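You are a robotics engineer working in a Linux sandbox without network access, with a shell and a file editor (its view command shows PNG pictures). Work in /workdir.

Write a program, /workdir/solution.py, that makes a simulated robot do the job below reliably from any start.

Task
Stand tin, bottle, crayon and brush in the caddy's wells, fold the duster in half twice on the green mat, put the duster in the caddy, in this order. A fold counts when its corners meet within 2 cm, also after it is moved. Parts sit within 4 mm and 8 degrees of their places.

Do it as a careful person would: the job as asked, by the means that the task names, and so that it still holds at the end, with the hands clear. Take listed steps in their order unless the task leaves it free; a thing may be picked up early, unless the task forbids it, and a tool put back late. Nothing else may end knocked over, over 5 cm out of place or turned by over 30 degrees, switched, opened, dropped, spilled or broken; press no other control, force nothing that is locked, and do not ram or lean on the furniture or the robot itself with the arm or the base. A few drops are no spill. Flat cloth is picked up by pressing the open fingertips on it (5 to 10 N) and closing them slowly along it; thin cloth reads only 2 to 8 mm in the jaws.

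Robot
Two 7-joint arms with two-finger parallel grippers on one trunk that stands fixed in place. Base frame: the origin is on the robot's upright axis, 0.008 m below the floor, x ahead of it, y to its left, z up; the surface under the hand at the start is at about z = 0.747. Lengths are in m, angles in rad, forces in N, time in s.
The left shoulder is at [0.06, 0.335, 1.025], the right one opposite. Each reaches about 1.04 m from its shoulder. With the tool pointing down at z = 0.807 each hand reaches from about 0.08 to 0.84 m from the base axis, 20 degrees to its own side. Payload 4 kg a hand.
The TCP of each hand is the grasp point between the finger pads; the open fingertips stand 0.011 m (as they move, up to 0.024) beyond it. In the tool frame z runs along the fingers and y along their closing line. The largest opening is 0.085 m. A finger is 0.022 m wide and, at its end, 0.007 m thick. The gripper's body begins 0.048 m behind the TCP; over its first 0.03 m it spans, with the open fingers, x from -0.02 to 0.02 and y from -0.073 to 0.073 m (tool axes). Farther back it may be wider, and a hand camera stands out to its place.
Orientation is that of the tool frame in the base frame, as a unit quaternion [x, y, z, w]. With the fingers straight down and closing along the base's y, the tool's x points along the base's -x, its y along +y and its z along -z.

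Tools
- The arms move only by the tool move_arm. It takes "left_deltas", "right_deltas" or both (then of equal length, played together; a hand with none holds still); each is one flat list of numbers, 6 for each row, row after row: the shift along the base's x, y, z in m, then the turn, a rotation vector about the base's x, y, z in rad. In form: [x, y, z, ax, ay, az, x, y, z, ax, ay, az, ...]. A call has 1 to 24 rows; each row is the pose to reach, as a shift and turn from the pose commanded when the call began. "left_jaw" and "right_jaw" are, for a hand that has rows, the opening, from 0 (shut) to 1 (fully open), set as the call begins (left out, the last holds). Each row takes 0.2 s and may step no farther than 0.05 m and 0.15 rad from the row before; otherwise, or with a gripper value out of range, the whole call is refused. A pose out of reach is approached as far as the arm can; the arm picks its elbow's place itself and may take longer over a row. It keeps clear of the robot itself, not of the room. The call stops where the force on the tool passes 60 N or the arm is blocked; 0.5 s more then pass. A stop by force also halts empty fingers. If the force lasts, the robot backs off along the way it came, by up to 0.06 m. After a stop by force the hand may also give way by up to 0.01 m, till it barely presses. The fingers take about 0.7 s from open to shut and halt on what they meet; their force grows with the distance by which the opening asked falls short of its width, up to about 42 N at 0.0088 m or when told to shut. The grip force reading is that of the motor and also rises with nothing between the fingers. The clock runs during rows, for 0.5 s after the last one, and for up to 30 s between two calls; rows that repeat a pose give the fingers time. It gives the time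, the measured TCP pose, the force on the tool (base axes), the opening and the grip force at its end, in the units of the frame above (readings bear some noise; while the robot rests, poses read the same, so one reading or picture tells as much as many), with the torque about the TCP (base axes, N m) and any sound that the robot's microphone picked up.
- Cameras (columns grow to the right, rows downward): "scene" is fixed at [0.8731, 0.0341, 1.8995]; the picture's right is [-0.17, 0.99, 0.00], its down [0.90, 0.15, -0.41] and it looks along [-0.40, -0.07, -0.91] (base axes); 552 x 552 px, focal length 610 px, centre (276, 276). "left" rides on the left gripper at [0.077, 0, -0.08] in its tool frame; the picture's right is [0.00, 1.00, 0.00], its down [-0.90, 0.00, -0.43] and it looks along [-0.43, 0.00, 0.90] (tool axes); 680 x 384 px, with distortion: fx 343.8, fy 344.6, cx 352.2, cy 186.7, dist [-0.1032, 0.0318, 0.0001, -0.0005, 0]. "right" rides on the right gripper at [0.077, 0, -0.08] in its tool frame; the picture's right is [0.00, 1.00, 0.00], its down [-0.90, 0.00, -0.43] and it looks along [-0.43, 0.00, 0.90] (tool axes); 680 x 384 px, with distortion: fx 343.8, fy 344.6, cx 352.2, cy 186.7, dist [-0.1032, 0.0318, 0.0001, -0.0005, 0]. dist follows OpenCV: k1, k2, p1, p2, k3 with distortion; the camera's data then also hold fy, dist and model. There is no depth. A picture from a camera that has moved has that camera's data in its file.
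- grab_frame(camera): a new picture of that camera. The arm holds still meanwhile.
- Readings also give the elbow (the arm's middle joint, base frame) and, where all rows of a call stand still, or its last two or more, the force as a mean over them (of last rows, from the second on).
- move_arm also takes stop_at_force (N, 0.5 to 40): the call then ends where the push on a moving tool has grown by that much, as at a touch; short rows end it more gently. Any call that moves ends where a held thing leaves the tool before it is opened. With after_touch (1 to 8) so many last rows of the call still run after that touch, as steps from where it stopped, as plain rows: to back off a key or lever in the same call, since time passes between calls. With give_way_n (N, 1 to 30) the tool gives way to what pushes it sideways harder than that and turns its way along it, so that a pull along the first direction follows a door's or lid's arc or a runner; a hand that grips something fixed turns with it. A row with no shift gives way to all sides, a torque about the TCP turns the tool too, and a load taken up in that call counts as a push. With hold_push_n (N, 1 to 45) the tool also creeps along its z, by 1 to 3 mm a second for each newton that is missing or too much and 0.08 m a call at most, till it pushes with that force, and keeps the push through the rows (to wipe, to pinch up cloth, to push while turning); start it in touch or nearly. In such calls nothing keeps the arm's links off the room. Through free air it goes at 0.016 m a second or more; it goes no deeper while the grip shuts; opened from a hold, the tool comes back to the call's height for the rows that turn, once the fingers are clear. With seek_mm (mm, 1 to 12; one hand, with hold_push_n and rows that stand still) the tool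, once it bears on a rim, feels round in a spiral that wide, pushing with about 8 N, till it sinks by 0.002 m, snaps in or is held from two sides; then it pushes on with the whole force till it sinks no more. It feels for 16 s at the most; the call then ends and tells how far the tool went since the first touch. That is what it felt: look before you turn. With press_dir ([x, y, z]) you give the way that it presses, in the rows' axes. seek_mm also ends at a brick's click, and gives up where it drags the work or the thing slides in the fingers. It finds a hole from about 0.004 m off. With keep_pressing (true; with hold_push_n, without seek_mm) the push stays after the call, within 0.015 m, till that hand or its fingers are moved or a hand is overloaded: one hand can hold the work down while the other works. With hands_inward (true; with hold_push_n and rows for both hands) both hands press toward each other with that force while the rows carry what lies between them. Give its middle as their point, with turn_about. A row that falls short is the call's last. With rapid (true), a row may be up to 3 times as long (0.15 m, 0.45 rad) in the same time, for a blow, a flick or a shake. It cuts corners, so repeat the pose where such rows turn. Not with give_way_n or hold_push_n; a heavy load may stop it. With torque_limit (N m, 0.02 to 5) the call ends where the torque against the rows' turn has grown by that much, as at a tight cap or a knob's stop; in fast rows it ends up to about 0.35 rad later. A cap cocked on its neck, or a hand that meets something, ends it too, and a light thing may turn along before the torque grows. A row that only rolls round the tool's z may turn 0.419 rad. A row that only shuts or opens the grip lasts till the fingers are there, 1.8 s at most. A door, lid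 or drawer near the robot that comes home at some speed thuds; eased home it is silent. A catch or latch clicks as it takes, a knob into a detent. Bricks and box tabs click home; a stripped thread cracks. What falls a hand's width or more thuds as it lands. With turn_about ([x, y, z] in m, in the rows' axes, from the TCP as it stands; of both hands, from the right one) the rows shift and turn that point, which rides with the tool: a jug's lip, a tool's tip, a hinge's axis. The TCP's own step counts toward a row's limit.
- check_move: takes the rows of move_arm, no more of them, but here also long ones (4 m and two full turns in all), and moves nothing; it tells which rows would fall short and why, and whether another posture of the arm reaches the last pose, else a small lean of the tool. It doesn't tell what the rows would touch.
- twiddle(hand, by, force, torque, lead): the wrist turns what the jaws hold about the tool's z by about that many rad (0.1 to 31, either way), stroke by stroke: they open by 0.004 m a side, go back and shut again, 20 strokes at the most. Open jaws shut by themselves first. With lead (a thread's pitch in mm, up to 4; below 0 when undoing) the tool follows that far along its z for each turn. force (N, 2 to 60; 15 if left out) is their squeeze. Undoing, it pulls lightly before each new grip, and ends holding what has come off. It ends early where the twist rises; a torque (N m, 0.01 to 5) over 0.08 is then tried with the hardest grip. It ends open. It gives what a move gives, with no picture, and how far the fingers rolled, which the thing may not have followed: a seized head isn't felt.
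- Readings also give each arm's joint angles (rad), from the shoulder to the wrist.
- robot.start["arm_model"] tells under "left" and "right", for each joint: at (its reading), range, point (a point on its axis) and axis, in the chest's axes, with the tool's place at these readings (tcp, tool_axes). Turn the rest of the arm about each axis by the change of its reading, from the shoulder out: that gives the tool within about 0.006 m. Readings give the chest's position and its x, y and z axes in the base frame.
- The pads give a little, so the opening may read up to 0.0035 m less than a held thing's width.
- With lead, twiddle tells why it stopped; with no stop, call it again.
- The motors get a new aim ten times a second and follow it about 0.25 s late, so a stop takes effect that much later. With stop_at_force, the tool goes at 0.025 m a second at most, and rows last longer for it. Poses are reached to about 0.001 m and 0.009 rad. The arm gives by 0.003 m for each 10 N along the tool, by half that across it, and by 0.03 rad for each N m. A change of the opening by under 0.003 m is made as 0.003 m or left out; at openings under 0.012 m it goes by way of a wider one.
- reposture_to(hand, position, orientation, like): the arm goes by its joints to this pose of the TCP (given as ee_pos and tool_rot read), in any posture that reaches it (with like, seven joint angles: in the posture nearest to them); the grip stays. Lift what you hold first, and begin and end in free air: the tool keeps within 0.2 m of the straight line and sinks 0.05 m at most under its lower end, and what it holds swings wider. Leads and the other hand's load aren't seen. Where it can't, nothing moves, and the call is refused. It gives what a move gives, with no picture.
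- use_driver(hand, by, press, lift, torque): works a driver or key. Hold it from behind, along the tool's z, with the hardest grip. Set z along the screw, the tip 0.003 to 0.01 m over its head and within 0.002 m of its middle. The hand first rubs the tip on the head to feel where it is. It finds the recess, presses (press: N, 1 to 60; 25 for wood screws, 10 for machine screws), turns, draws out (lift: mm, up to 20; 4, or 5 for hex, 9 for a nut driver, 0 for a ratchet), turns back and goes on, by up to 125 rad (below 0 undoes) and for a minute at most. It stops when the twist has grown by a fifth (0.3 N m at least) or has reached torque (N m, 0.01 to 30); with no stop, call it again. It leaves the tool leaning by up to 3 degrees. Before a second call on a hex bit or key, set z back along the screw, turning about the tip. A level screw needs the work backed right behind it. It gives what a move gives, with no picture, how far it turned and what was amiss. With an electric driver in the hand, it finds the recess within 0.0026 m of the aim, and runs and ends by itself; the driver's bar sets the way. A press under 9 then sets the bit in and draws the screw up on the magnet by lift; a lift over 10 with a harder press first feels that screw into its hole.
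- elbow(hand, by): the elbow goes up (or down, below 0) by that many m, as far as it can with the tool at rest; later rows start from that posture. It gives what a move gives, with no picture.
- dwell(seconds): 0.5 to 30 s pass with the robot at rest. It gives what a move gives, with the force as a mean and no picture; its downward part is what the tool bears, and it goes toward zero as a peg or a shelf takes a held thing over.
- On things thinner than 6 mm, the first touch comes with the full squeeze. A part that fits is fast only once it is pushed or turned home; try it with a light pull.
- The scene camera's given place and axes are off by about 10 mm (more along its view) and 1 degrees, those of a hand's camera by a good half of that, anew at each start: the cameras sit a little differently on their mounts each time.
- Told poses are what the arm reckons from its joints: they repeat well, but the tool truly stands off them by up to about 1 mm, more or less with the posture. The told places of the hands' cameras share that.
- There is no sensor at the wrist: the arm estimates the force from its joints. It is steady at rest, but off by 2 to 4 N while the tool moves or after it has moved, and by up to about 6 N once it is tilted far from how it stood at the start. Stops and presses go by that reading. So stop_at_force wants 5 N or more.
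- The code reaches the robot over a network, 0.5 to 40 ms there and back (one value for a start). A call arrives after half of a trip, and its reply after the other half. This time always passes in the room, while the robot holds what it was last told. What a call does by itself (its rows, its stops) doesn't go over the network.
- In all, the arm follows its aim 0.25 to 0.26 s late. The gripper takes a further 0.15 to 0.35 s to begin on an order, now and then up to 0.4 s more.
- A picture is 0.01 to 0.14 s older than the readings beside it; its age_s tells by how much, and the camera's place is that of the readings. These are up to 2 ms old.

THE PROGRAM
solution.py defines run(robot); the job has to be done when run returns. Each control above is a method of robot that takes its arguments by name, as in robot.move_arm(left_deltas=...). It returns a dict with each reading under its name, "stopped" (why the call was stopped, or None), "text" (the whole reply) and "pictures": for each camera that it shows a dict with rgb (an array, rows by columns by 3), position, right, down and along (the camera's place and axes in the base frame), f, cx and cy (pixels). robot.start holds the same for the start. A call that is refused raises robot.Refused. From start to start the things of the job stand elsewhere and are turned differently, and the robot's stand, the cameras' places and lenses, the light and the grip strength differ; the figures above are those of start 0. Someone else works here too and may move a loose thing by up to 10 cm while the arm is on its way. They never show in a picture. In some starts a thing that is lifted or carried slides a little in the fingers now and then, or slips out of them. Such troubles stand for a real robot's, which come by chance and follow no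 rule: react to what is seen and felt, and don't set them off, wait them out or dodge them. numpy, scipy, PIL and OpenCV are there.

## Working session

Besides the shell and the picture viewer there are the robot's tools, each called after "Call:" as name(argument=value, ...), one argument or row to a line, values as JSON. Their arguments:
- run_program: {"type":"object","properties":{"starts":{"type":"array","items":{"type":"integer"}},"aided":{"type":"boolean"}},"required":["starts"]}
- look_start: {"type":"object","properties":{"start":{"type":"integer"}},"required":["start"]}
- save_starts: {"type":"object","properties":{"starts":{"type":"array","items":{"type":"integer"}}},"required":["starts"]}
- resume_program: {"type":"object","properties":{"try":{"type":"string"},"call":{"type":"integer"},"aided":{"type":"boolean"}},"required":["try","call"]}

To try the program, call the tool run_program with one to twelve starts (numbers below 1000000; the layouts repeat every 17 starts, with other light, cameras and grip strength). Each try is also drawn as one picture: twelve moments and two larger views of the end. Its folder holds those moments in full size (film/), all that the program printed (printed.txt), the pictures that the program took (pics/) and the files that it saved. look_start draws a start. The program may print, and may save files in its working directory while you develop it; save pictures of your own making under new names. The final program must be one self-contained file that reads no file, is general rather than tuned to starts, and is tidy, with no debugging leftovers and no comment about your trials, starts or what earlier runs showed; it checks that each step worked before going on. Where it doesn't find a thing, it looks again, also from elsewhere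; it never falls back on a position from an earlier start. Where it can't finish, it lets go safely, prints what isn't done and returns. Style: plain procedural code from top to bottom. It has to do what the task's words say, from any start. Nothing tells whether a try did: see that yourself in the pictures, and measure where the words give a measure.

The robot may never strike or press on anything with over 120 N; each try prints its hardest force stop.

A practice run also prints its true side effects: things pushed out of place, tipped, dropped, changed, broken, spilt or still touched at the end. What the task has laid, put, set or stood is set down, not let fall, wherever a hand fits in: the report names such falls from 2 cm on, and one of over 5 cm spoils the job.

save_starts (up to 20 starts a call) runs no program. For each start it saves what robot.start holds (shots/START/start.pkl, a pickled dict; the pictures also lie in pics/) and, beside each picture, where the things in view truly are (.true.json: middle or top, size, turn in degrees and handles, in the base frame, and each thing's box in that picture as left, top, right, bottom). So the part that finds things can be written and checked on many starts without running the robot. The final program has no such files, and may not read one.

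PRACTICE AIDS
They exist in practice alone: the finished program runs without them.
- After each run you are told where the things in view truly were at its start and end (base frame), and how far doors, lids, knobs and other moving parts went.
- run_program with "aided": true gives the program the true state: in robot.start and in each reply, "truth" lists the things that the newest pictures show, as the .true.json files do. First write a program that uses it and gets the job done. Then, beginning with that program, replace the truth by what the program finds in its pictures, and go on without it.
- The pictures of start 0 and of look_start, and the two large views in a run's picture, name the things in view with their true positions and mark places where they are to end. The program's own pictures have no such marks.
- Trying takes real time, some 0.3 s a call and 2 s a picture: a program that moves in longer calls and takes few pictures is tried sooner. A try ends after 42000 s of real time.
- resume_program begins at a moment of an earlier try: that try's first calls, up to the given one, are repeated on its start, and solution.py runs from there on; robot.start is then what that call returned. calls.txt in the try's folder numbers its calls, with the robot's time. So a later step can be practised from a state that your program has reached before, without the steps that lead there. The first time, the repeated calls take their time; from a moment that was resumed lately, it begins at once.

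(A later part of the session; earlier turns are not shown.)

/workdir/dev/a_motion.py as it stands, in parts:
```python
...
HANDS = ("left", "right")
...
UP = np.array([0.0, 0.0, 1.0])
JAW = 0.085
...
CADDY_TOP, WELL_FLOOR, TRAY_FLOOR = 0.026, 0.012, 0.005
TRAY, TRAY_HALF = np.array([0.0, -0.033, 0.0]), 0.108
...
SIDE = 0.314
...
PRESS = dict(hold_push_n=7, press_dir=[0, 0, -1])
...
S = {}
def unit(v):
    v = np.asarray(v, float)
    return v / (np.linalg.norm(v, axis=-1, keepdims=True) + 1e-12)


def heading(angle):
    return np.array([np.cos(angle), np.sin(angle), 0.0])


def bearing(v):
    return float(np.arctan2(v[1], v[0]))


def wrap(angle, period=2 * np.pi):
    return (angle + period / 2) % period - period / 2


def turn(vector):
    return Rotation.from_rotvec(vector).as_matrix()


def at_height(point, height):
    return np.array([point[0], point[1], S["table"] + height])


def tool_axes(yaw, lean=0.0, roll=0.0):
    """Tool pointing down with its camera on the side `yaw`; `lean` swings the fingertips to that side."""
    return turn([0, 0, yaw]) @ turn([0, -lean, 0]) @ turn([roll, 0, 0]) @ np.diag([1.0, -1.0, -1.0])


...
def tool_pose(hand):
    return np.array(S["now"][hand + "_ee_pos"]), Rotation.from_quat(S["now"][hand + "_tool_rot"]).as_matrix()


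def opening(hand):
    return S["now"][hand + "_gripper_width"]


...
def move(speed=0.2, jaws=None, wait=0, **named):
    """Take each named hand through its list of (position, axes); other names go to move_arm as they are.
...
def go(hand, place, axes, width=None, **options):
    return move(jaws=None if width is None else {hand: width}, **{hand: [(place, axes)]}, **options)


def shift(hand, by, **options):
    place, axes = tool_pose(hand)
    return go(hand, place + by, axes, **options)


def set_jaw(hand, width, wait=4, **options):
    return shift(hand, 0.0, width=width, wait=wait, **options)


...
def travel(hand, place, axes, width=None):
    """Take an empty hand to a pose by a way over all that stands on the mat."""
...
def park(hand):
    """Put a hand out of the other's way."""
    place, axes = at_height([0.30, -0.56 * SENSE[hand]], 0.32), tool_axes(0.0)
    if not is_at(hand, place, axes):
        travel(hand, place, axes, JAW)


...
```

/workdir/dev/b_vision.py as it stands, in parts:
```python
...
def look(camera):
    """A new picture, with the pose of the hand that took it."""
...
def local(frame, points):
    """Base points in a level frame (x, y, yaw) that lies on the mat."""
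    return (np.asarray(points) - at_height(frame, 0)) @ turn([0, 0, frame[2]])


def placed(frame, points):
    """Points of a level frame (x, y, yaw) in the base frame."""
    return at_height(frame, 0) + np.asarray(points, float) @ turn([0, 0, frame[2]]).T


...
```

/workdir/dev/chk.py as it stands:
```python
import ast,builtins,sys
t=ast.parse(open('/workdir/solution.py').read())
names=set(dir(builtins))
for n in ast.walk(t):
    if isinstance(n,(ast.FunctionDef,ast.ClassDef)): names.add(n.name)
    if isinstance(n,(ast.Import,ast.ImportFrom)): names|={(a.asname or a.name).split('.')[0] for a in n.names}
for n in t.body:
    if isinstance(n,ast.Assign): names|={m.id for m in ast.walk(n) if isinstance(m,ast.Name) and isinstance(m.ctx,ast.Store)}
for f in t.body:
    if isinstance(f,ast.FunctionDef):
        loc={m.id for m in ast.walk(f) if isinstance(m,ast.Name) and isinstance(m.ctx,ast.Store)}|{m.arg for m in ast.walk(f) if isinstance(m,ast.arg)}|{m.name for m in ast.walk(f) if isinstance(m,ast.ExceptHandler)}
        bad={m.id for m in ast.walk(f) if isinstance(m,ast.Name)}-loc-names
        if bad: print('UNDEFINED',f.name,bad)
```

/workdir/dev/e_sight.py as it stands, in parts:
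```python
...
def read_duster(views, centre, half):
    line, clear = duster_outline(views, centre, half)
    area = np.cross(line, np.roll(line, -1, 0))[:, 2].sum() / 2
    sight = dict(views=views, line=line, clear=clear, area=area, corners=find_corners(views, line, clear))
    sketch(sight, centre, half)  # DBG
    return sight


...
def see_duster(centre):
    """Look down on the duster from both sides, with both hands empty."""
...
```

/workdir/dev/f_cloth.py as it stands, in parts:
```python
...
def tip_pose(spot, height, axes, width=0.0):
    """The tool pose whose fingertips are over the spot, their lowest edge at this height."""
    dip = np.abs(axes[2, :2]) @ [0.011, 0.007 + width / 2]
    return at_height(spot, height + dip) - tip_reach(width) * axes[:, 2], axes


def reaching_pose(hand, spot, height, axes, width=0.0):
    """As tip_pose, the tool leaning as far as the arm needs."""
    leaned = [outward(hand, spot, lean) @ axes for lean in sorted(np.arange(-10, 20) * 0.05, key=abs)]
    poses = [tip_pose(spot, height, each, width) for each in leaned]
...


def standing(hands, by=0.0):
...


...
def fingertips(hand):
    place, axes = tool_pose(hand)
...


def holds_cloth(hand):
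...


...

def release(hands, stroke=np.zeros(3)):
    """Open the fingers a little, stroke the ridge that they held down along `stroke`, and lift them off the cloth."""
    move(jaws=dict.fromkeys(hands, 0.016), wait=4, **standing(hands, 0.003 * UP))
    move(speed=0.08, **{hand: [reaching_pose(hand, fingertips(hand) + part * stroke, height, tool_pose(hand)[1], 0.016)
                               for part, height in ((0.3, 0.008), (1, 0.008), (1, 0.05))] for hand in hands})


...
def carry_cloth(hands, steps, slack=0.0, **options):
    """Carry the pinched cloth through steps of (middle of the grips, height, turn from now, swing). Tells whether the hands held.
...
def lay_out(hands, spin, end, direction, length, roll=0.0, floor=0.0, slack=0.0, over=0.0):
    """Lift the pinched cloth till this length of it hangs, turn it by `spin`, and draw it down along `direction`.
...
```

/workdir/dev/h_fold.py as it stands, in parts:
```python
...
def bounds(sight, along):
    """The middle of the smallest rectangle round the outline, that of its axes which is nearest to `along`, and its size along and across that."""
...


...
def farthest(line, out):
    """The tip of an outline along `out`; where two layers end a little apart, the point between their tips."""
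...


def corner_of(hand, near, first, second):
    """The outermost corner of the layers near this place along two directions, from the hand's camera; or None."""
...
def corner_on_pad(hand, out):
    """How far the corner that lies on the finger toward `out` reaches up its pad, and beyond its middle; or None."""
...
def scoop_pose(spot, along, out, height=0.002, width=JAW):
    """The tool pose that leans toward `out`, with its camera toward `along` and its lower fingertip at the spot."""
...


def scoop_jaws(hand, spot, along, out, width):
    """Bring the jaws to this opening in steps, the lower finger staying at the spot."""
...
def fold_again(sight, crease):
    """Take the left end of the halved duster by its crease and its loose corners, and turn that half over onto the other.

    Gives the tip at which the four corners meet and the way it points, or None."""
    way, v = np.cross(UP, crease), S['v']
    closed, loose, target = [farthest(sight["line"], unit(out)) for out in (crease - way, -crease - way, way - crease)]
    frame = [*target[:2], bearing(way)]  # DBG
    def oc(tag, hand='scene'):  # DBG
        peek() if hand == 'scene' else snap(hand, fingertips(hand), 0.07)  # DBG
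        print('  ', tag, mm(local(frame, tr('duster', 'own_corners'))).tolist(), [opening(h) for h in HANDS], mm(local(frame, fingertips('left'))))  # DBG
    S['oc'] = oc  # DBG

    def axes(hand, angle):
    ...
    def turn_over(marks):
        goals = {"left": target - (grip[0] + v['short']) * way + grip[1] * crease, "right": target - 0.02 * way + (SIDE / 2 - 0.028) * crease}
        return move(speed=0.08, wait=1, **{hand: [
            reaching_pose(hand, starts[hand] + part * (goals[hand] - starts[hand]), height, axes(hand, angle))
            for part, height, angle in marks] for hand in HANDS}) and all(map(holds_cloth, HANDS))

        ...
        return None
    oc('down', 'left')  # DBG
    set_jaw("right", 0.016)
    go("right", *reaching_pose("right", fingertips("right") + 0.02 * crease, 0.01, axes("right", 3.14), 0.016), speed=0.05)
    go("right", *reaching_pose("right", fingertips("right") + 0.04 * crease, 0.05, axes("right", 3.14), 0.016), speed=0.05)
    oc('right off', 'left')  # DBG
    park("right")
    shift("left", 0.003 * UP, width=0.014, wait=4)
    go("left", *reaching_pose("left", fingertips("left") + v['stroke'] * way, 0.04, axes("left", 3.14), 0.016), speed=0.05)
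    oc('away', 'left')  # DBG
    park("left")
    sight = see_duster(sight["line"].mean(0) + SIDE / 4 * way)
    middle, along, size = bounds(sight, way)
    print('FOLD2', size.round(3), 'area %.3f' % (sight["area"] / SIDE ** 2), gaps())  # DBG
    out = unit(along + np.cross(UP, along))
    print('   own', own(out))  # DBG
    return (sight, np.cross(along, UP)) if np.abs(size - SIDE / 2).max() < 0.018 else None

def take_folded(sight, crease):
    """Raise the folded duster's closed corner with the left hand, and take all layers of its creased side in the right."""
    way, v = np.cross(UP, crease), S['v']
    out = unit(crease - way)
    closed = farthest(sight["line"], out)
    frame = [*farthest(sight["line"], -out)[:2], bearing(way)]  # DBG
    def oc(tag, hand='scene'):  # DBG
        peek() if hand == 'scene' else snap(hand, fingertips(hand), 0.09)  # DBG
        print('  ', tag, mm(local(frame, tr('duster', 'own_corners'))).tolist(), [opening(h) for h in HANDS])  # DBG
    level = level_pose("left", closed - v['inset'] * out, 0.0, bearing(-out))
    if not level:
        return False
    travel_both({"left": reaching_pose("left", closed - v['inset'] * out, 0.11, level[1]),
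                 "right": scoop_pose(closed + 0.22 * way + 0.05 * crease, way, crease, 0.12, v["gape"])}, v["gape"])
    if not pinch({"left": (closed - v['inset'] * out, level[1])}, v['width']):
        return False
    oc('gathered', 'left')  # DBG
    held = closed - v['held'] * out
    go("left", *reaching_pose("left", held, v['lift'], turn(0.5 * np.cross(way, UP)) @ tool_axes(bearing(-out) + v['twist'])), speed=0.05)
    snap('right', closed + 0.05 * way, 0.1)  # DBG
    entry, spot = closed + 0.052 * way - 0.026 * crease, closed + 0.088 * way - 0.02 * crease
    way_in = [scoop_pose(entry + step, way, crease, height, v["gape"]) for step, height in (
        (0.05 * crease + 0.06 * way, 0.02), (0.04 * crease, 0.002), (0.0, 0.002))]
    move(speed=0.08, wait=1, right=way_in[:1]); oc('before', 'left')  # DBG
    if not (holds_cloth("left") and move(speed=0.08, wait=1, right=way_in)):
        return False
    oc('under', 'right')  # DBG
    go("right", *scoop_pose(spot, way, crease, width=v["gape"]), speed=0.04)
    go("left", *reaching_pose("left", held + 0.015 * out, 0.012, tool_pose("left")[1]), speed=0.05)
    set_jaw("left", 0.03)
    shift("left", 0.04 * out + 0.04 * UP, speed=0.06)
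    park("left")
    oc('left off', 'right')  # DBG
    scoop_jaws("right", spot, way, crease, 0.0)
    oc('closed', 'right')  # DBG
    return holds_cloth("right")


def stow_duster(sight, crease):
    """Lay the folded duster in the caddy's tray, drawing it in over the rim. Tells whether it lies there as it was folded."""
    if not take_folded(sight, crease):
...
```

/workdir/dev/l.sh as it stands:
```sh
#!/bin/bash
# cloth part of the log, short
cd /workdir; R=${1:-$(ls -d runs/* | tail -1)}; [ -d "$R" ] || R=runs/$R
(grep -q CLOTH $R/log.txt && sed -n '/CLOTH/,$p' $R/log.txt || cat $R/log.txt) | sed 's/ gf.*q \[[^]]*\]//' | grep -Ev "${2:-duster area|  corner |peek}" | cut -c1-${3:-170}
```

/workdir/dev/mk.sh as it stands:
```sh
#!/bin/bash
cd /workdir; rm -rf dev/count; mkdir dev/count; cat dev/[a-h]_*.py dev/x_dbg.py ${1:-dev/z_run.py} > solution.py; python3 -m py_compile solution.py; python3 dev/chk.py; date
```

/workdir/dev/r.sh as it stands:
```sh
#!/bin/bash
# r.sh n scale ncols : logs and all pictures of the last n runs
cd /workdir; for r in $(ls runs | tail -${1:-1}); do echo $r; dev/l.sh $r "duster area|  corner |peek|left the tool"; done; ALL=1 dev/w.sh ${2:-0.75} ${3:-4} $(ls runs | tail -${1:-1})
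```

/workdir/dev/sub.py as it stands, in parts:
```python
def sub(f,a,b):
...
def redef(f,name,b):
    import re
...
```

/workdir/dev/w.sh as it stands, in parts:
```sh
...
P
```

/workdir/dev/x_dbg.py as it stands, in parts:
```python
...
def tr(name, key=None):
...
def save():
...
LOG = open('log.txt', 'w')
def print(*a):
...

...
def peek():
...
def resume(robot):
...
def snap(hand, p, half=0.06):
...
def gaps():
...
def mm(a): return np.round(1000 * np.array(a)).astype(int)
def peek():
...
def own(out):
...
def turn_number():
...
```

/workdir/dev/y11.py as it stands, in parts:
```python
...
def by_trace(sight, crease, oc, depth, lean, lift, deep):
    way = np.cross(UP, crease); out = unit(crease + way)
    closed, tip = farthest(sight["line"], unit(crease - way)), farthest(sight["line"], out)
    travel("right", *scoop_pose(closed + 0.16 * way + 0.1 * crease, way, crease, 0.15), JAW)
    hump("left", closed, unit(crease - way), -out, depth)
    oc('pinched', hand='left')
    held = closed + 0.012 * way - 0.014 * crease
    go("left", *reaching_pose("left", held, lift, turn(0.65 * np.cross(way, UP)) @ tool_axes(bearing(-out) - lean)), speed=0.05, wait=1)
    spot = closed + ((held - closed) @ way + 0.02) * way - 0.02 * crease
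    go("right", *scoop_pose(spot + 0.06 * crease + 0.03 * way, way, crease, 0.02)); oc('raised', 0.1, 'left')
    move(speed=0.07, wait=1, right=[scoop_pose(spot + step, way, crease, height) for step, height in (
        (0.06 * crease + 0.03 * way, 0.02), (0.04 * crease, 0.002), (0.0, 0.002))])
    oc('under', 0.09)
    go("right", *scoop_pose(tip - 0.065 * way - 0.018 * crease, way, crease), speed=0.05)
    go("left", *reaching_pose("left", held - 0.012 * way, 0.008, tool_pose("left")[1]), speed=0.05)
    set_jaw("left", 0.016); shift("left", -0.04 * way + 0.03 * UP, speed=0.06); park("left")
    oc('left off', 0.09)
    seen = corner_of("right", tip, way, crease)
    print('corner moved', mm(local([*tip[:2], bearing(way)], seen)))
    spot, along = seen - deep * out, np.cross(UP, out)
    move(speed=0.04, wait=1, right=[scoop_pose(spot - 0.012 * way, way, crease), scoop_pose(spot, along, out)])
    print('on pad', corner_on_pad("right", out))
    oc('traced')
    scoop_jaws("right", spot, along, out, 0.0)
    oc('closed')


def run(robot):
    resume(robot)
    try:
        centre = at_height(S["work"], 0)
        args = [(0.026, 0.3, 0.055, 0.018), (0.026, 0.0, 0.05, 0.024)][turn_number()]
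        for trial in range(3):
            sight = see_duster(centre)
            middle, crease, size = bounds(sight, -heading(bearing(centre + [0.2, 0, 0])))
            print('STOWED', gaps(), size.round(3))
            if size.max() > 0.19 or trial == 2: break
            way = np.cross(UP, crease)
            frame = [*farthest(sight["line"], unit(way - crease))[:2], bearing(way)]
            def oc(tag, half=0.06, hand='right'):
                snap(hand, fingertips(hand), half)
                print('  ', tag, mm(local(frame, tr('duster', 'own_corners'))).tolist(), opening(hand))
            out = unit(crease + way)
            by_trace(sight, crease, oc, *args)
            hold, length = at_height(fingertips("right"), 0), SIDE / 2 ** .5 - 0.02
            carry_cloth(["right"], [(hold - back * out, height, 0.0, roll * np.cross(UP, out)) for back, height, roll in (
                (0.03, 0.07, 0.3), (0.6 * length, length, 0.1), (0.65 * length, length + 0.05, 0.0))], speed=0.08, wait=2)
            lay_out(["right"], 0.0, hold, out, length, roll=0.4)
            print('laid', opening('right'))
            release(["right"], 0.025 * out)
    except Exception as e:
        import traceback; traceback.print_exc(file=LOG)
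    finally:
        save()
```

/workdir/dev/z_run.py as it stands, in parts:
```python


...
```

View /workdir/dev/t.png

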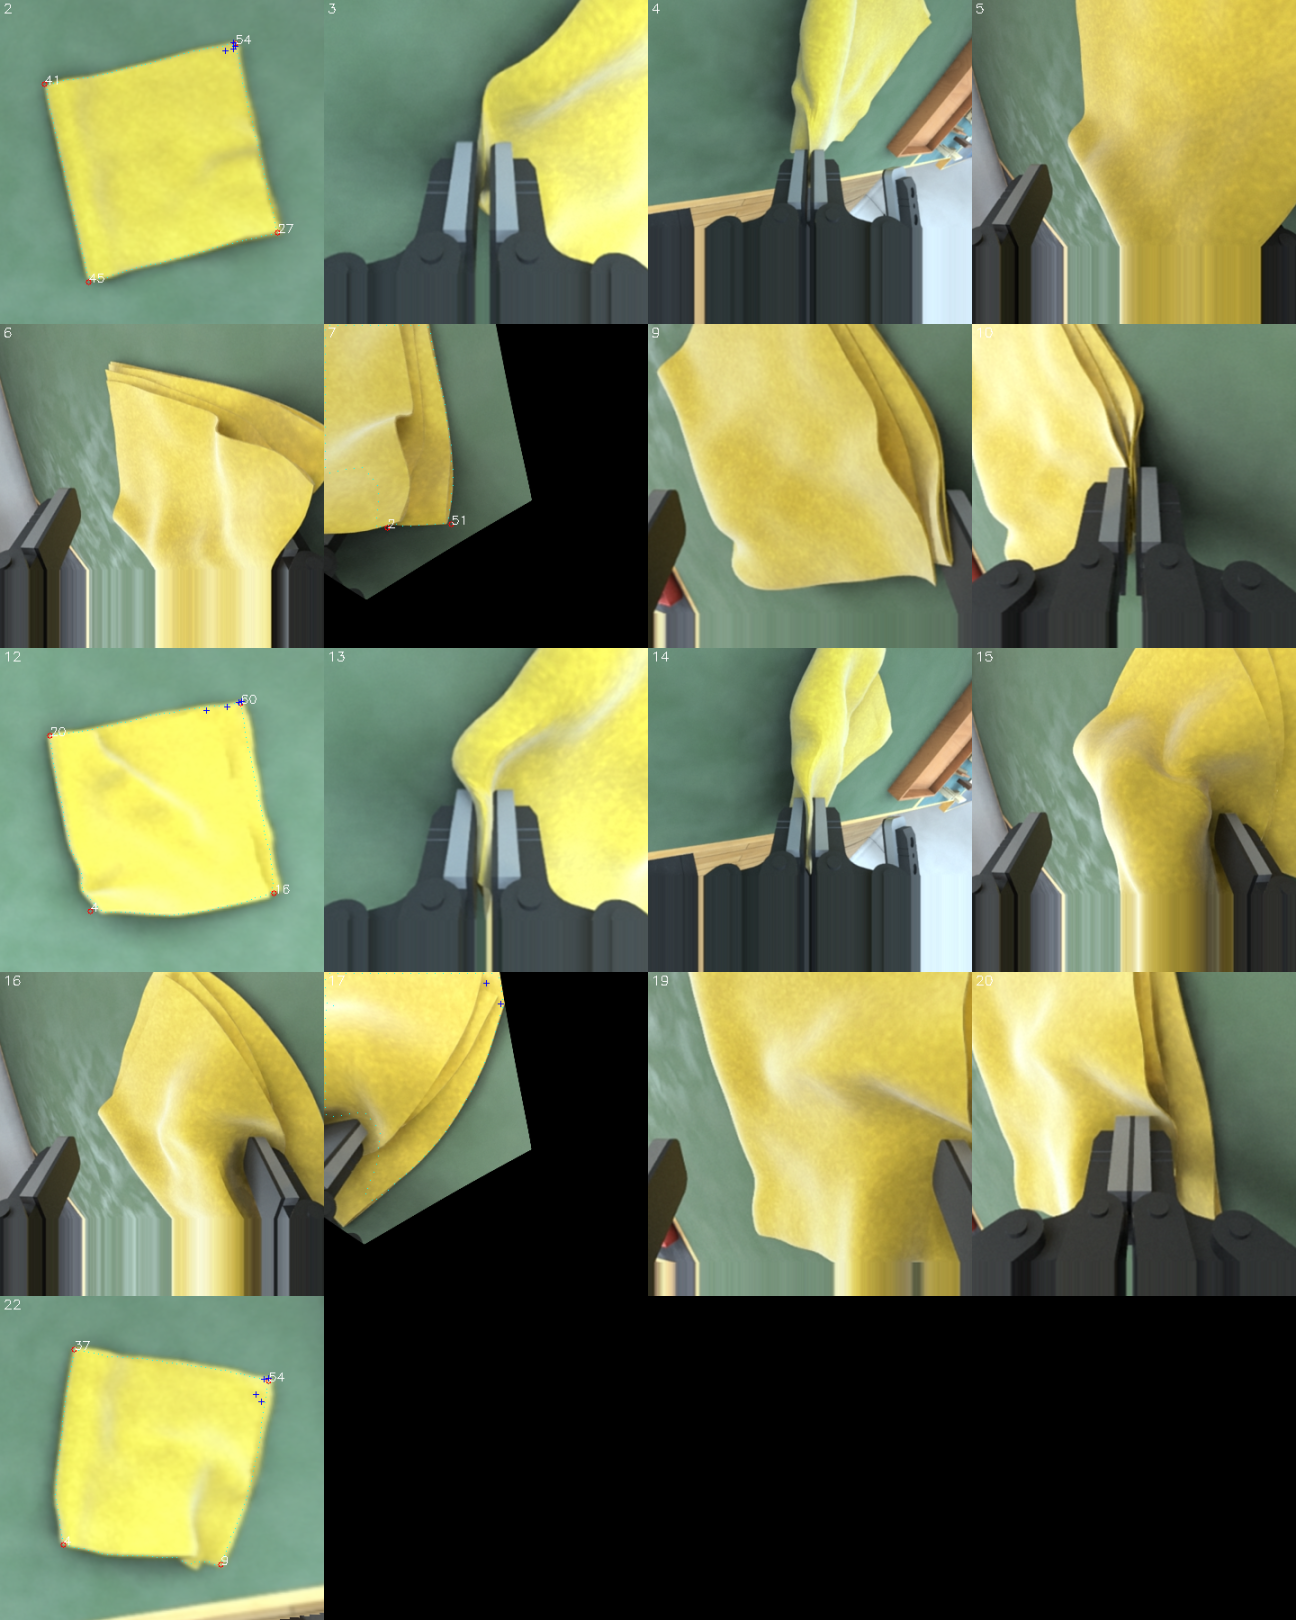

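```bash
cd /workdir/dev; cat sub.py; cat > /tmp/p.py <<'EOF'
import sys; sys.path.insert(0,'/workdir/dev')
from sub import *
s=open('/workdir/dev/h_fold.py').read()
s=s[:s.index('def take_folded')]
s=s.replace("way, v = np.cross(UP, crease), S['v']","way = np.cross(UP, crease)").replace("(grip[0] + v['short']) * way","grip[0] * way").replace("v['stroke']","0.012")
s+='''def take_folded(sight, crease):
    """Raise the folded duster's closed corner with the left hand, run a finger of the right under the creases to their end, and close on it."""
    way = np.cross(UP, crease)
    v = S.get('v', {})  # DBG
    back, out = unit(crease - way), unit(crease + way)
    closed, corner = farthest(sight["line"], back), farthest(sight["line"], out)
    oc = watcher(farthest(sight["line"], -back), way)  # DBG
    travel("right", *scoop_pose(corner - 0.03 * way + 0.06 * crease, way, crease, 0.08), JAW)
    if not nip_corner("left", closed, back, -out):
        return False
    oc('nipped', 'left')  # DBG
    held, axes = closed - 0.026 * back, turn(0.85 * np.cross(UP, back)) @ tool_axes(bearing(-out))
    go("left", *reaching_pose("left", held, 0.042, axes), speed=0.05, wait=1)
    oc('raised', 'left', 0.1)  # DBG
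    corner = corner_of("right", corner, way, crease)
    if corner is None or not holds_cloth("left"):
        return False
    spot = corner + ((held - corner) @ way + 0.042) * way - 0.024 * crease
    if not move(speed=0.07, wait=1, right=[scoop_pose(spot + step, way, crease, height) for step, height in (
            (0.06 * crease + 0.02 * way, 0.02), (0.045 * crease, 0.002), (0.0, 0.002))]):
        return False
    oc('under', 'right', 0.1)  # DBG
    go("right", *scoop_pose(corner - 0.06 * way - 0.018 * crease, way, crease), speed=0.05)
    go("left", *reaching_pose("left", held + 0.015 * back, 0.006, axes), speed=0.05)
    set_jaw("left", 0.016)
    shift("left", 0.04 * back + 0.02 * UP, speed=0.06)
    park("left")
    corner = corner_of("right", corner, way, crease)
    if corner is None:
        return False
    spot = corner - v.get('deep', 0.016) * out
    move(speed=0.04, wait=1, right=[scoop_pose(spot - 0.012 * way, way, crease), scoop_pose(spot, -back, out)])
    print('on pad', mm(corner_on_pad("right", out) or 0)); oc('traced', 'right')  # DBG
    scoop_jaws("right", spot, -back, out, 0.0)
    oc('closed', 'right')  # DBG
    return holds_cloth("right")


def stow_duster(sight, crease):
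    """Hang the folded duster from the end of its creases and draw it into the tray over a corner of the rim.

    Tells whether it lies there as it was folded."""
    if not take_folded(sight, crease):
        return False
    out, hold, length = unit(crease + np.cross(UP, crease)), at_height(fingertips("right"), 0), SIDE / np.sqrt(2) - 0.028
    tray = placed(S["caddy"], TRAY)
    direction = max((heading(S["caddy"][2] + quarter * np.pi / 4) for quarter in (1, 3)), key=lambda each: each @ out)
    lifts = [(hold - back * out, height, 0.0, roll * np.cross(UP, out)) for back, height, roll in (
        (0.03, 0.07, 0.4), (0.6 * length, length, 0.1), (0.65 * length, length + 0.05, 0.0))]
    if not (carry_cloth(["right"], lifts, speed=0.08, wait=2) and lay_out(
            ["right"], wrap(bearing(direction) - bearing(out)), tray + 0.09 * direction, direction, length, roll=0.4, floor=TRAY_FLOOR + 0.002, over=0.02)):
        return False
    print('LAID', opening('right'), own(direction))  # DBG
    release(["right"], 0.025 * direction)
    sight = see_duster(tray)
    size, reach = bounds(sight, direction)[2], np.abs(local(S["caddy"], sight["line"]) - TRAY)[:, :2].max()
    print('STOWED', size.round(3), 'area %.3f' % (sight["area"] / SIDE ** 2), gaps(), round(reach, 3), 'off', mm(local([*tray[:2], bearing(direction)], tr('duster', 'centre'))))  # DBG
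    print('   own', own(direction))  # DBG
    return np.abs(size - SIDE / 2).max() < 0.025 and reach < TRAY_HALF + 0.008
'''
open('/workdir/dev/h_fold.py','w').write(s)
sub('f_cloth.py','''def release(hands''','''def nip_corner(hand, tip, out, along, depth=0.026):
    """Hold the cloth down with one fingertip, this deep inside a corner, and sweep the corner's tip against it with the other."""
    def pose(width, height):
        axes = turn(0.0025 / (width + 0.007) * np.cross(UP, out)) @ tool_axes(bearing(along))
        return tip_pose(tip + (width / 2 - depth) * out, height, axes, width)

    width = depth + 0.01
    if not (travel(hand, *pose(width, 0.025), width) and go(hand, *pose(width, 0.004), speed=0.05)):
        return False
    move(wait=5, **PRESS, **standing([hand]))
    for step in list(np.arange(width - 0.006, 0.008, -0.006)) + [0.0]:
        place, axes = pose(max(step, 0.006), 0)
        go(hand, np.r_[place[:2], tool_pose(hand)[0][2]], axes, step, wait=1 if step else 5, **PRESS)
    return holds_cloth(hand)


def release(hands''')
open('/workdir/dev/x_dbg.py','a').write('''def watcher(origin, way):
    frame = [*origin[:2], bearing(way)]
    def oc(tag, hand='scene', half=0.07):
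        peek() if hand == 'scene' else snap(hand, fingertips(hand), half)
        c = tr('duster', 'own_corners')
        print('  ', tag, mm(local(frame, c)).tolist() if np.ndim(c) else '', [opening(h) for h in HANDS])
    return oc
''')
open('/workdir/dev/y12.py','w').write('''

def run(robot):
    resume(robot)
    try:
        centre = at_height(S["work"], 0)
        S['v'] = [dict(deep=0.016), dict(deep=0.022), dict(deep=0.012)][turn_number()]
        sight = see_duster(centre)
        middle, crease, size = bounds(sight, -heading(bearing(centre + [0.2, 0, 0])))
        print('result', stow_duster(sight, crease))
    except Exception as e:
        import traceback; traceback.print_exc(file=LOG)
    finally:
        save()
''')
EOF
python3 /tmp/p.py && cd .. && dev/mk.sh dev/y12.py
```

```text
def sub(f,a,b):
    f='/workdir/dev/'+f;s=open(f).read(); assert s.count(a)==1,(f,a[:60],s.count(a)); open(f,'w').write(s.replace(a,b))
def redef(f,name,b):
    import re
    f='/workdir/dev/'+f;s=open(f).read();m=re.search(r'^def %s\(.*?(?=\n\n\n|\n*\Z)'%name,s,re.S|re.M);assert m,name
    t=s[:m.start()]+b.strip('\n')+s[m.end():] if b else s[:m.start()]+s[m.end():].lstrip('\n')
    open(f,'w').write(t)
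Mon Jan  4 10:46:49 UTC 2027
```

Call:
resume_program(
  try="070_start2",
  call=271,
  aided=true,
)

```text
start 2: the program ran to its end; ended at 562 s after 53 calls; force stops 0; side effects: none; picture: runs/099_start2/film.png
truly, at the start (base frame, m): caddy middle [0.625, -0.274, 0.75], turned -80.0 degrees; wax tin middle [0.49, -0.112, 0.752], turned 163.0 degrees; oil bottle middle [0.617, -0.022, 0.777], turned 168.0 degrees; filler crayon middle [0.589, -0.128, 0.77], turned 173.0 degrees; buffing brush middle [0.561, 0.058, 0.754], turned 101.0 degrees; duster middle [0.52, 0.252, 0.756], its own corners [[0.632, 0.278, 0.738], [0.528, 0.262, 0.738], [0.391, 0.161, 0.738], [0.537, 0.309, 0.74]], 26% lying open; green mat top [0.706, 0.01, 0.737], turned 99.0 degrees; caddy top [0.592, -0.279, 0.742], turned 100.0 degrees; drawer pull middle [0.526, -0.569, 0.758], turned -81.0 degrees; short divider middle [0.719, -0.509, 0.753], turned -81.0 degrees
truly, at the end (base frame, m): caddy middle [0.625, -0.274, 0.75], turned -80.0 degrees; wax tin middle [0.725, -0.176, 0.764], turned 146.0 degrees; oil bottle middle [0.735, -0.236, 0.789], turned -166.0 degrees; filler crayon middle [0.744, -0.289, 0.782], turned 51.0 degrees; buffing brush middle [0.753, -0.344, 0.766], turned 10.0 degrees; duster middle [0.548, -0.232, 0.752], its own corners [[0.644, -0.191, 0.743], [0.631, -0.194, 0.746], [0.414, -0.141, 0.738], [0.415, -0.15, 0.739]], 37% lying open; green mat top [0.706, 0.01, 0.737], turned 99.0 degrees; caddy top [0.593, -0.28, 0.742], turned 100.0 degrees; short divider middle [0.719, -0.509, 0.753], turned -81.0 degrees; drawer pull middle [0.526, -0.569, 0.758], turned -81.0 degrees; long divider middle [0.604, -0.583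, 0.753], turned -81.0 degrees; short divider middle [0.726, -0.551, 0.753], turned -81.0 degrees; drawer side middle [0.732, -0.593, 0.765], turned -81.0 degrees; drawer pull middle [0.535, -0.628, 0.758], turned -81.0 degrees; drawer side middle [0.739, -0.638, 0.765], turned -81.0 degrees
```

```bash
cd /workdir; dev/r.sh 1 0.9 4
```

```text
099_start2
  3    nipped [[-3, -4, 6], [-9, -5, 8], [0, -3, 1], [-2, 0, 1]] [0.0027, 0.0849]
  4    raised [[-7, -10, 6], [-13, -10, 8], [-5, -8, 1], [-6, -6, 1]] [0.0021, 0.0849]
  6    under [[-7, -9, 6], [-14, -8, 9], [-5, -8, 1], [-6, -6, 1]] [0.0024, 0.0852]
  6   !short [0.441 0.098 0.764] 505.8 left [0.4541, 0.0907, 0.7934] F [5.1, -1.4, 3.3] w 0.0021 ['left hand out of reach, approached as far as the arm can: row 1 (row 1:
  6   !short [0.42  0.112 0.813] 508.4 left [0.453, 0.0915, 0.7938] F [3.9, -0.1, 3.5] w 0.0165 ['left hand out of reach, approached as far as the arm can: row 1 (row 1: 
  6   !reposture 517.4 left [0.3001, 0.5603, 1.0972] F [1.1, -1.5, 2.8] w 0.0165 
  8 on pad [26 24]
  9    traced [[-8, -7, 6], [-14, -8, 8], [-5, -7, 1], [-7, -4, 1]] [0.0852, 0.0852]
 10    closed [[-7, -9, 6], [-13, -9, 8], [-5, -7, 1], [-6, -6, 1]] [0.0852, 0.0015]
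 10 LAID 0.0015 [[0, -1, 6], [-5, 2, 8], [2, -1, 1], [3, 0, 1]]
 12 STOWED [0.322 0.164] area 0.331 gaps [13, 9, 223, 232, 235, 220] z [6. 9. 1. 2.] 0.176 off [-64  13  15]
 12    own [[109, 50, 6], [100, 40, 9], [-108, -42, 1], [-102, -49, 2]]
 12 result False
```

View /workdir/dev/t.png

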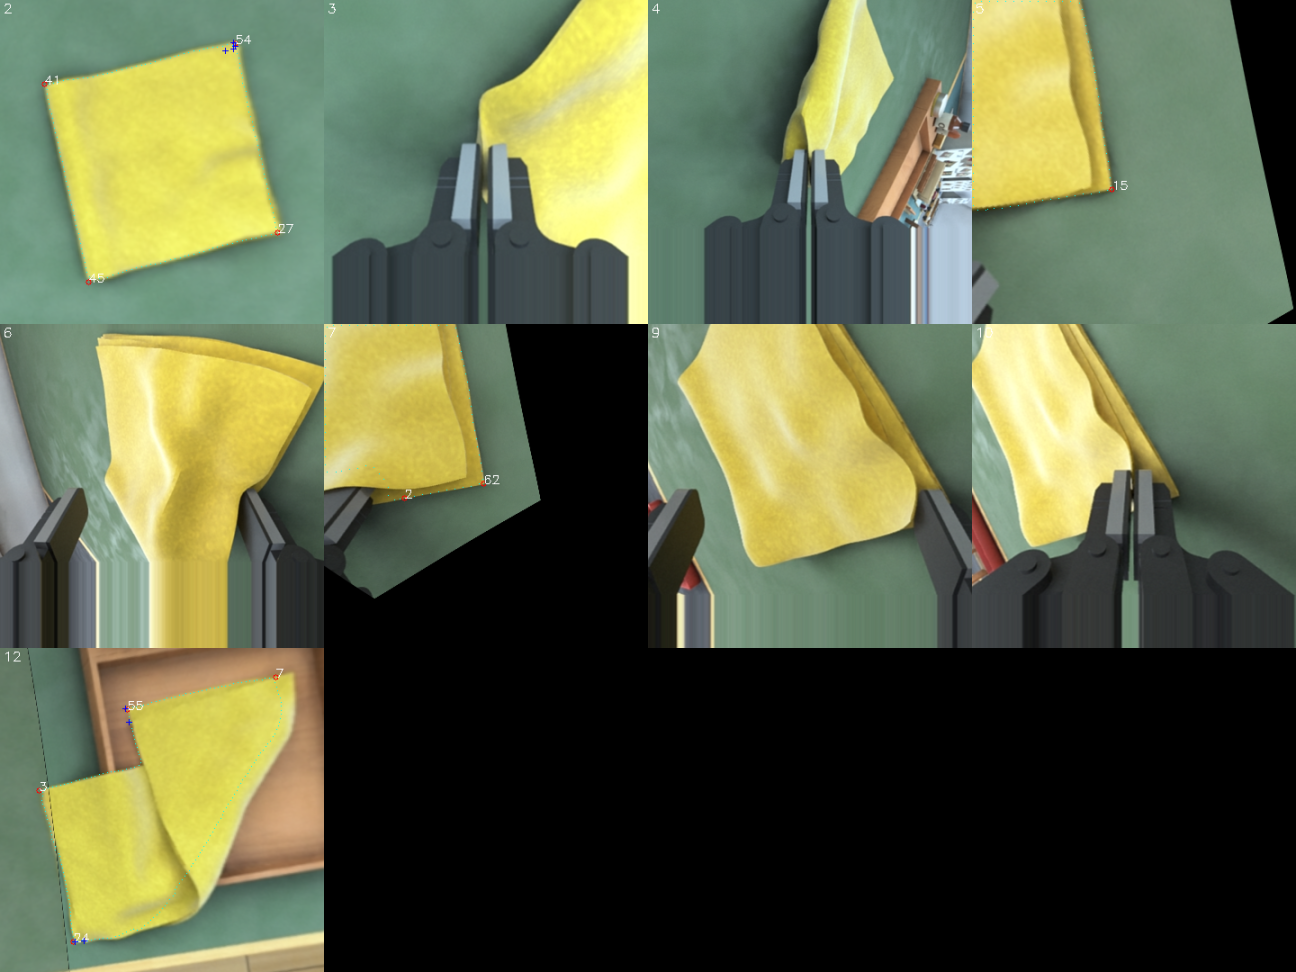

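```bash
cd /workdir; grep short runs/099_start2/log.txt; grep -v "^$" runs/099_start2/calls.txt | sed -n 20,24p | cut -c1-600; grep " left " runs/099_start2/moves.txt | sed -n 9,16p
```

```text
  6   !short [0.441 0.098 0.764] 505.8 left [0.4541, 0.0907, 0.7934] F [5.1, -1.4, 3.3] w 0.0021 gf 3.6 q [-0.1, 1.1, -0.8, 2.5, -0.4, -1.2, -0.8] ['left hand out of reach, approached as far as the arm can: row 1 (row 1: joint 4 at its end (1 is at the shoulder); short by 0.007 m and 0.017 rad)']
  6   !short [0.42  0.112 0.813] 508.4 left [0.453, 0.0915, 0.7938] F [3.9, -0.1, 3.5] w 0.0165 gf 0.1 q [-0.2, 1.2, -1.0, 2.5, -0.5, -1.3, -0.6] ['left hand out of reach, approached as far as the arm can: row 1 (row 1: joint 4 at its end (1 is at the shoulder); short by 0.01 m and 0.0 rad)']
20 35.4 s grab_frame
21 38.5 s move_arm
22 38.5 s grab_frame
23 45.1 s move_arm
24 48.4 s move_arm
2 496.3 left [0.463, 0.0838, 0.7629] [0.7, 0.7, 0.2, 1.9, -0.4, 0.4, -1.2] [3.8, -1.1, 7.4] 0.0117
2 498.1 left [0.4613, 0.0844, 0.7626] [0.7, 0.7, 0.2, 2.0, -0.4, 0.3, -1.2] [1.6, -0.7, 7.0] 0.0027
3 500.3 left [0.4536, 0.09, 0.7947] [0.1, 0.9, -0.6, 2.5, -0.3, -1.1, -1.0] [3.5, -1.2, 1.9] 0.0021
6 505.8 left [0.4541, 0.0907, 0.7934] [-0.1, 1.1, -0.8, 2.5, -0.4, -1.2, -0.8] [5.1, -1.4, 3.3] 0.0021
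6 507.7 left [0.4538, 0.0908, 0.7931] [-0.1, 1.1, -0.8, 2.5, -0.4, -1.2, -0.8] [4.9, -1.1, 3.5] 0.0165
6 508.4 left [0.453, 0.0915, 0.7938] [-0.2, 1.2, -1.0, 2.5, -0.5, -1.3, -0.6] [3.9, -0.1, 3.5] 0.0165
6 509.4 left [0.4521, 0.0912, 0.8719] [-0.3, 1.0, -1.3, 2.5, -0.8, -1.1, -0.5] [4.0, 0.4, 2.5] 0.0159
6 519.0 left [0.2999, 0.5599, 1.0567] [-1.0, 0.1, -0.2, 1.7, 0.0, 1.3, 0.8] [1.2, -1.0, 2.4] 0.0852
```

```bash
cd /workdir/dev; cat > /tmp/p.py <<'EOF'
import sys; sys.path.insert(0,'/workdir/dev')
from sub import *
redef('h_fold.py','take_folded','''
def take_folded(sight, crease):
    """Raise the folded duster's closed corner with the left hand, run a finger of the right under the creases to their end, and close on it.

    Gives the way that the held corner points, or None."""
    way = np.cross(UP, crease)
    v = S.get('v', {})  # DBG
    back, out = unit(crease - way), unit(crease + way)
    closed, corner = farthest(sight["line"], back), farthest(sight["line"], out)
    oc = watcher(farthest(sight["line"], -back), way)  # DBG
    travel("right", *scoop_pose(corner - 0.07 * way + 0.07 * crease, way, crease, 0.08), JAW)
    if not nip_corner("left", closed, back, -out):
        return None
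    oc('nipped', 'left')  # DBG
    held, axes = closed - 0.025 * crease, turn(0.65 * np.cross(way, UP)) @ tool_axes(bearing(-out) - 0.3)
    go("left", *reaching_pose("left", held, 0.055, axes), speed=0.05, wait=1)
    oc('raised', 'left', 0.1)  # DBG
    line = read_duster([look("right")], corner, 0.12)["line"]
    if not (len(line) and holds_cloth("left")):
        return None
    corner = farthest(line, out)
    way = heading(bearing(corner - held))
    crease = np.cross(way, UP)
    spot, out = held + 0.022 * way - 0.014 * crease, unit(crease + way)
    if not move(speed=0.07, wait=1, right=[scoop_pose(spot + step, way, crease, height) for step, height in (
            (0.06 * crease + 0.03 * way, 0.02), (0.045 * crease, 0.002), (0.0, 0.002))]):
        return None
    oc('under', 'right', 0.1)  # DBG
    go("right", *scoop_pose(corner - 0.06 * way - 0.018 * crease, way, crease), speed=0.05)
    go("left", *reaching_pose("left", held - 0.012 * way, 0.008, axes), speed=0.05)
    set_jaw("left", 0.016)
    shift("left", -0.04 * way + 0.03 * UP, speed=0.06)
    park("left")
    corner = corner_of("right", corner, way, crease)
    if corner is None:
        return None
    spot, along = corner - v.get('deep', 0.016) * out, np.cross(UP, out)
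    move(speed=0.04, wait=1, right=[scoop_pose(spot - 0.012 * way, way, crease), scoop_pose(spot, along, out)])
    print('on pad', mm(corner_on_pad("right", out) or 0)); oc('traced', 'right')  # DBG
    scoop_jaws("right", spot, along, out, 0.0)
    oc('closed', 'right')  # DBG
    return out if holds_cloth("right") else None
''')
sub('h_fold.py','''    if not take_folded(sight, crease):
        return False
    out, hold, length = unit(crease + np.cross(UP, crease)), at_height''','''    out = take_folded(sight, crease)
    if out is None:
        return False
    hold, length = at_height''')
EOF
python3 /tmp/p.py && cd .. && dev/mk.sh dev/y12.py
```

```text
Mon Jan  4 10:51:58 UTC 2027
```

Call:
resume_program(
  try="070_start2",
  call=271,
  aided=true,
)

```text
start 2: the program ran to its end; ended at 561 s after 52 calls; force stops 0; side effects: none; picture: runs/100_start2/film.png
truly, at the start (base frame, m): caddy middle [0.625, -0.274, 0.75], turned -80.0 degrees; wax tin middle [0.49, -0.112, 0.752], turned 163.0 degrees; oil bottle middle [0.617, -0.022, 0.777], turned 168.0 degrees; filler crayon middle [0.589, -0.128, 0.77], turned 173.0 degrees; buffing brush middle [0.561, 0.058, 0.754], turned 101.0 degrees; duster middle [0.52, 0.252, 0.756], its own corners [[0.632, 0.278, 0.738], [0.528, 0.262, 0.738], [0.391, 0.161, 0.738], [0.537, 0.309, 0.74]], 26% lying open; green mat top [0.706, 0.01, 0.737], turned 99.0 degrees; caddy top [0.592, -0.279, 0.742], turned 100.0 degrees; drawer pull middle [0.526, -0.569, 0.758], turned -81.0 degrees; short divider middle [0.719, -0.509, 0.753], turned -81.0 degrees
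truly, at the end (base frame, m): caddy middle [0.625, -0.274, 0.75], turned -80.0 degrees; wax tin middle [0.725, -0.176, 0.764], turned 146.0 degrees; oil bottle middle [0.735, -0.236, 0.789], turned -166.0 degrees; filler crayon middle [0.744, -0.289, 0.782], turned 51.0 degrees; buffing brush middle [0.753, -0.344, 0.766], turned 10.0 degrees; duster middle [0.597, -0.299, 0.746], its own corners [[0.64, -0.206, 0.751], [0.632, -0.207, 0.752], [0.641, -0.202, 0.743], [0.641, -0.2, 0.743]], 26% lying open; green mat top [0.706, 0.01, 0.737], turned 99.0 degrees; caddy top [0.593, -0.28, 0.742], turned 100.0 degrees; short divider middle [0.719, -0.509, 0.753], turned -81.0 degrees; drawer pull middle [0.526, -0.569, 0.758], turned -81.0 degrees; long divider middle [0.604, -0.583, 0.753], turned -81.0 degrees; short divider middle [0.726, -0.551, 0.753], turned -81.0 degrees; drawer side middle [0.732, -0.593, 0.765], turned -81.0 degrees; drawer pull middle [0.535, -0.628, 0.758], turned -81.0 degrees; drawer side middle [0.739, -0.638, 0.765], turned -81.0 degrees
```

Call:
resume_program(
  try="070_start2",
  call=271,
  aided=true,
)

```text
start 2: the program ran to its end; ended at 560 s after 52 calls; force stops 0; side effects: none; picture: runs/101_start2/film.png
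truly, at the start (base frame, m): caddy middle [0.625, -0.274, 0.75], turned -80.0 degrees; wax tin middle [0.49, -0.112, 0.752], turned 163.0 degrees; oil bottle middle [0.617, -0.022, 0.777], turned 168.0 degrees; filler crayon middle [0.589, -0.128, 0.77], turned 173.0 degrees; buffing brush middle [0.561, 0.058, 0.754], turned 101.0 degrees; duster middle [0.52, 0.252, 0.756], its own corners [[0.632, 0.278, 0.738], [0.528, 0.262, 0.738], [0.391, 0.161, 0.738], [0.537, 0.309, 0.74]], 26% lying open; green mat top [0.706, 0.01, 0.737], turned 99.0 degrees; caddy top [0.592, -0.279, 0.742], turned 100.0 degrees; drawer pull middle [0.526, -0.569, 0.758], turned -81.0 degrees; short divider middle [0.719, -0.509, 0.753], turned -81.0 degrees
truly, at the end (base frame, m): caddy middle [0.625, -0.274, 0.75], turned -80.0 degrees; wax tin middle [0.725, -0.176, 0.764], turned 146.0 degrees; oil bottle middle [0.735, -0.236, 0.789], turned -166.0 degrees; filler crayon middle [0.744, -0.289, 0.782], turned 51.0 degrees; buffing brush middle [0.753, -0.344, 0.766], turned 10.0 degrees; duster middle [0.604, -0.3, 0.746], its own corners [[0.649, -0.208, 0.749], [0.64, -0.21, 0.751], [0.651, -0.203, 0.743], [0.65, -0.202, 0.743]], 26% lying open; green mat top [0.706, 0.01, 0.737], turned 99.0 degrees; caddy top [0.593, -0.28, 0.742], turned 100.0 degrees; short divider middle [0.719, -0.509, 0.753], turned -81.0 degrees; drawer pull middle [0.526, -0.569, 0.758], turned -81.0 degrees; long divider middle [0.604, -0.583, 0.753], turned -81.0 degrees; short divider middle [0.726, -0.551, 0.753], turned -81.0 degrees; drawer side middle [0.732, -0.593, 0.765], turned -81.0 degrees; drawer pull middle [0.535, -0.628, 0.758], turned -81.0 degrees; drawer side middle [0.739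, -0.638, 0.765], turned -81.0 degrees
```

```bash
cd /workdir; dev/r.sh 2 0.8 5
```

```text
100_start2
  3    nipped [[-3, -3, 6], [-9, -4, 8], [0, -2, 1], [-2, 1, 1]] [0.0021, 0.0849]
  4    raised [[-11, -33, 6], [-18, -33, 8], [-9, -32, 1], [-10, -29, 1]] [0.0021, 0.0852]
  6    under [[-11, -35, 6], [-17, -34, 8], [-8, -34, 1], [-10, -30, 1]] [0.0021, 0.0852]
  8 on pad [23 13]
  9    traced [[-5, -28, 6], [-11, -28, 8], [-3, -28, 1], [-3, -25, 1]] [0.0852, 0.0852]
 10    closed [[-3, -33, 6], [-9, -32, 8], [0, -31, 1], [-1, -29, 1]] [0.0852, 0.0033]
 10 LAID 0.0027 [[-1, -2, 6], [-4, 3, 8], [3, -2, 1], [3, 0, 1]]
 12 STOWED [0.156 0.16 ] area 0.240 gaps [8, 2, 13, 10, 8, 14] z [14. 15.  6.  6.] 0.101 off [ 15 -13   9]
 12    own [[3, -1, 14], [-3, -6, 15], [1, 3, 6], [0, 5, 6]]
 12 result True
101_start2
  3    nipped [[-3, -3, 6], [-9, -4, 8], [0, -2, 1], [-2, 1, 1]] [0.0021, 0.0849]
  4    raised [[-11, -33, 6], [-18, -33, 8], [-9, -32, 1], [-10, -29, 1]] [0.0021, 0.0852]
  6    under [[-11, -35, 6], [-17, -34, 8], [-8, -34, 1], [-10, -30, 1]] [0.0021, 0.0852]
  8 on pad [15 33]
  9    traced [[-5, -27, 6], [-11, -27, 8], [-2, -27, 1], [-3, -24, 1]] [0.0852, 0.0852]
 10    closed [[-5, -32, 6], [-11, -31, 8], [-2, -30, 1], [-3, -28, 1]] [0.0852, 0.0033]
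 10 LAID 0.0033 [[-1, -1, 6], [-5, 3, 8], [2, -2, 1], [3, 0, 1]]
 12 STOWED [0.154 0.161] area 0.239 gaps [9, 1, 15, 8, 8, 15] z [12. 14.  6.  6.] 0.102 off [ 21 -10   9]
 12    own [[3, -1, 12], [-4, -8, 14], [1, 4, 6], [0, 5, 6]]
 12 result True
```

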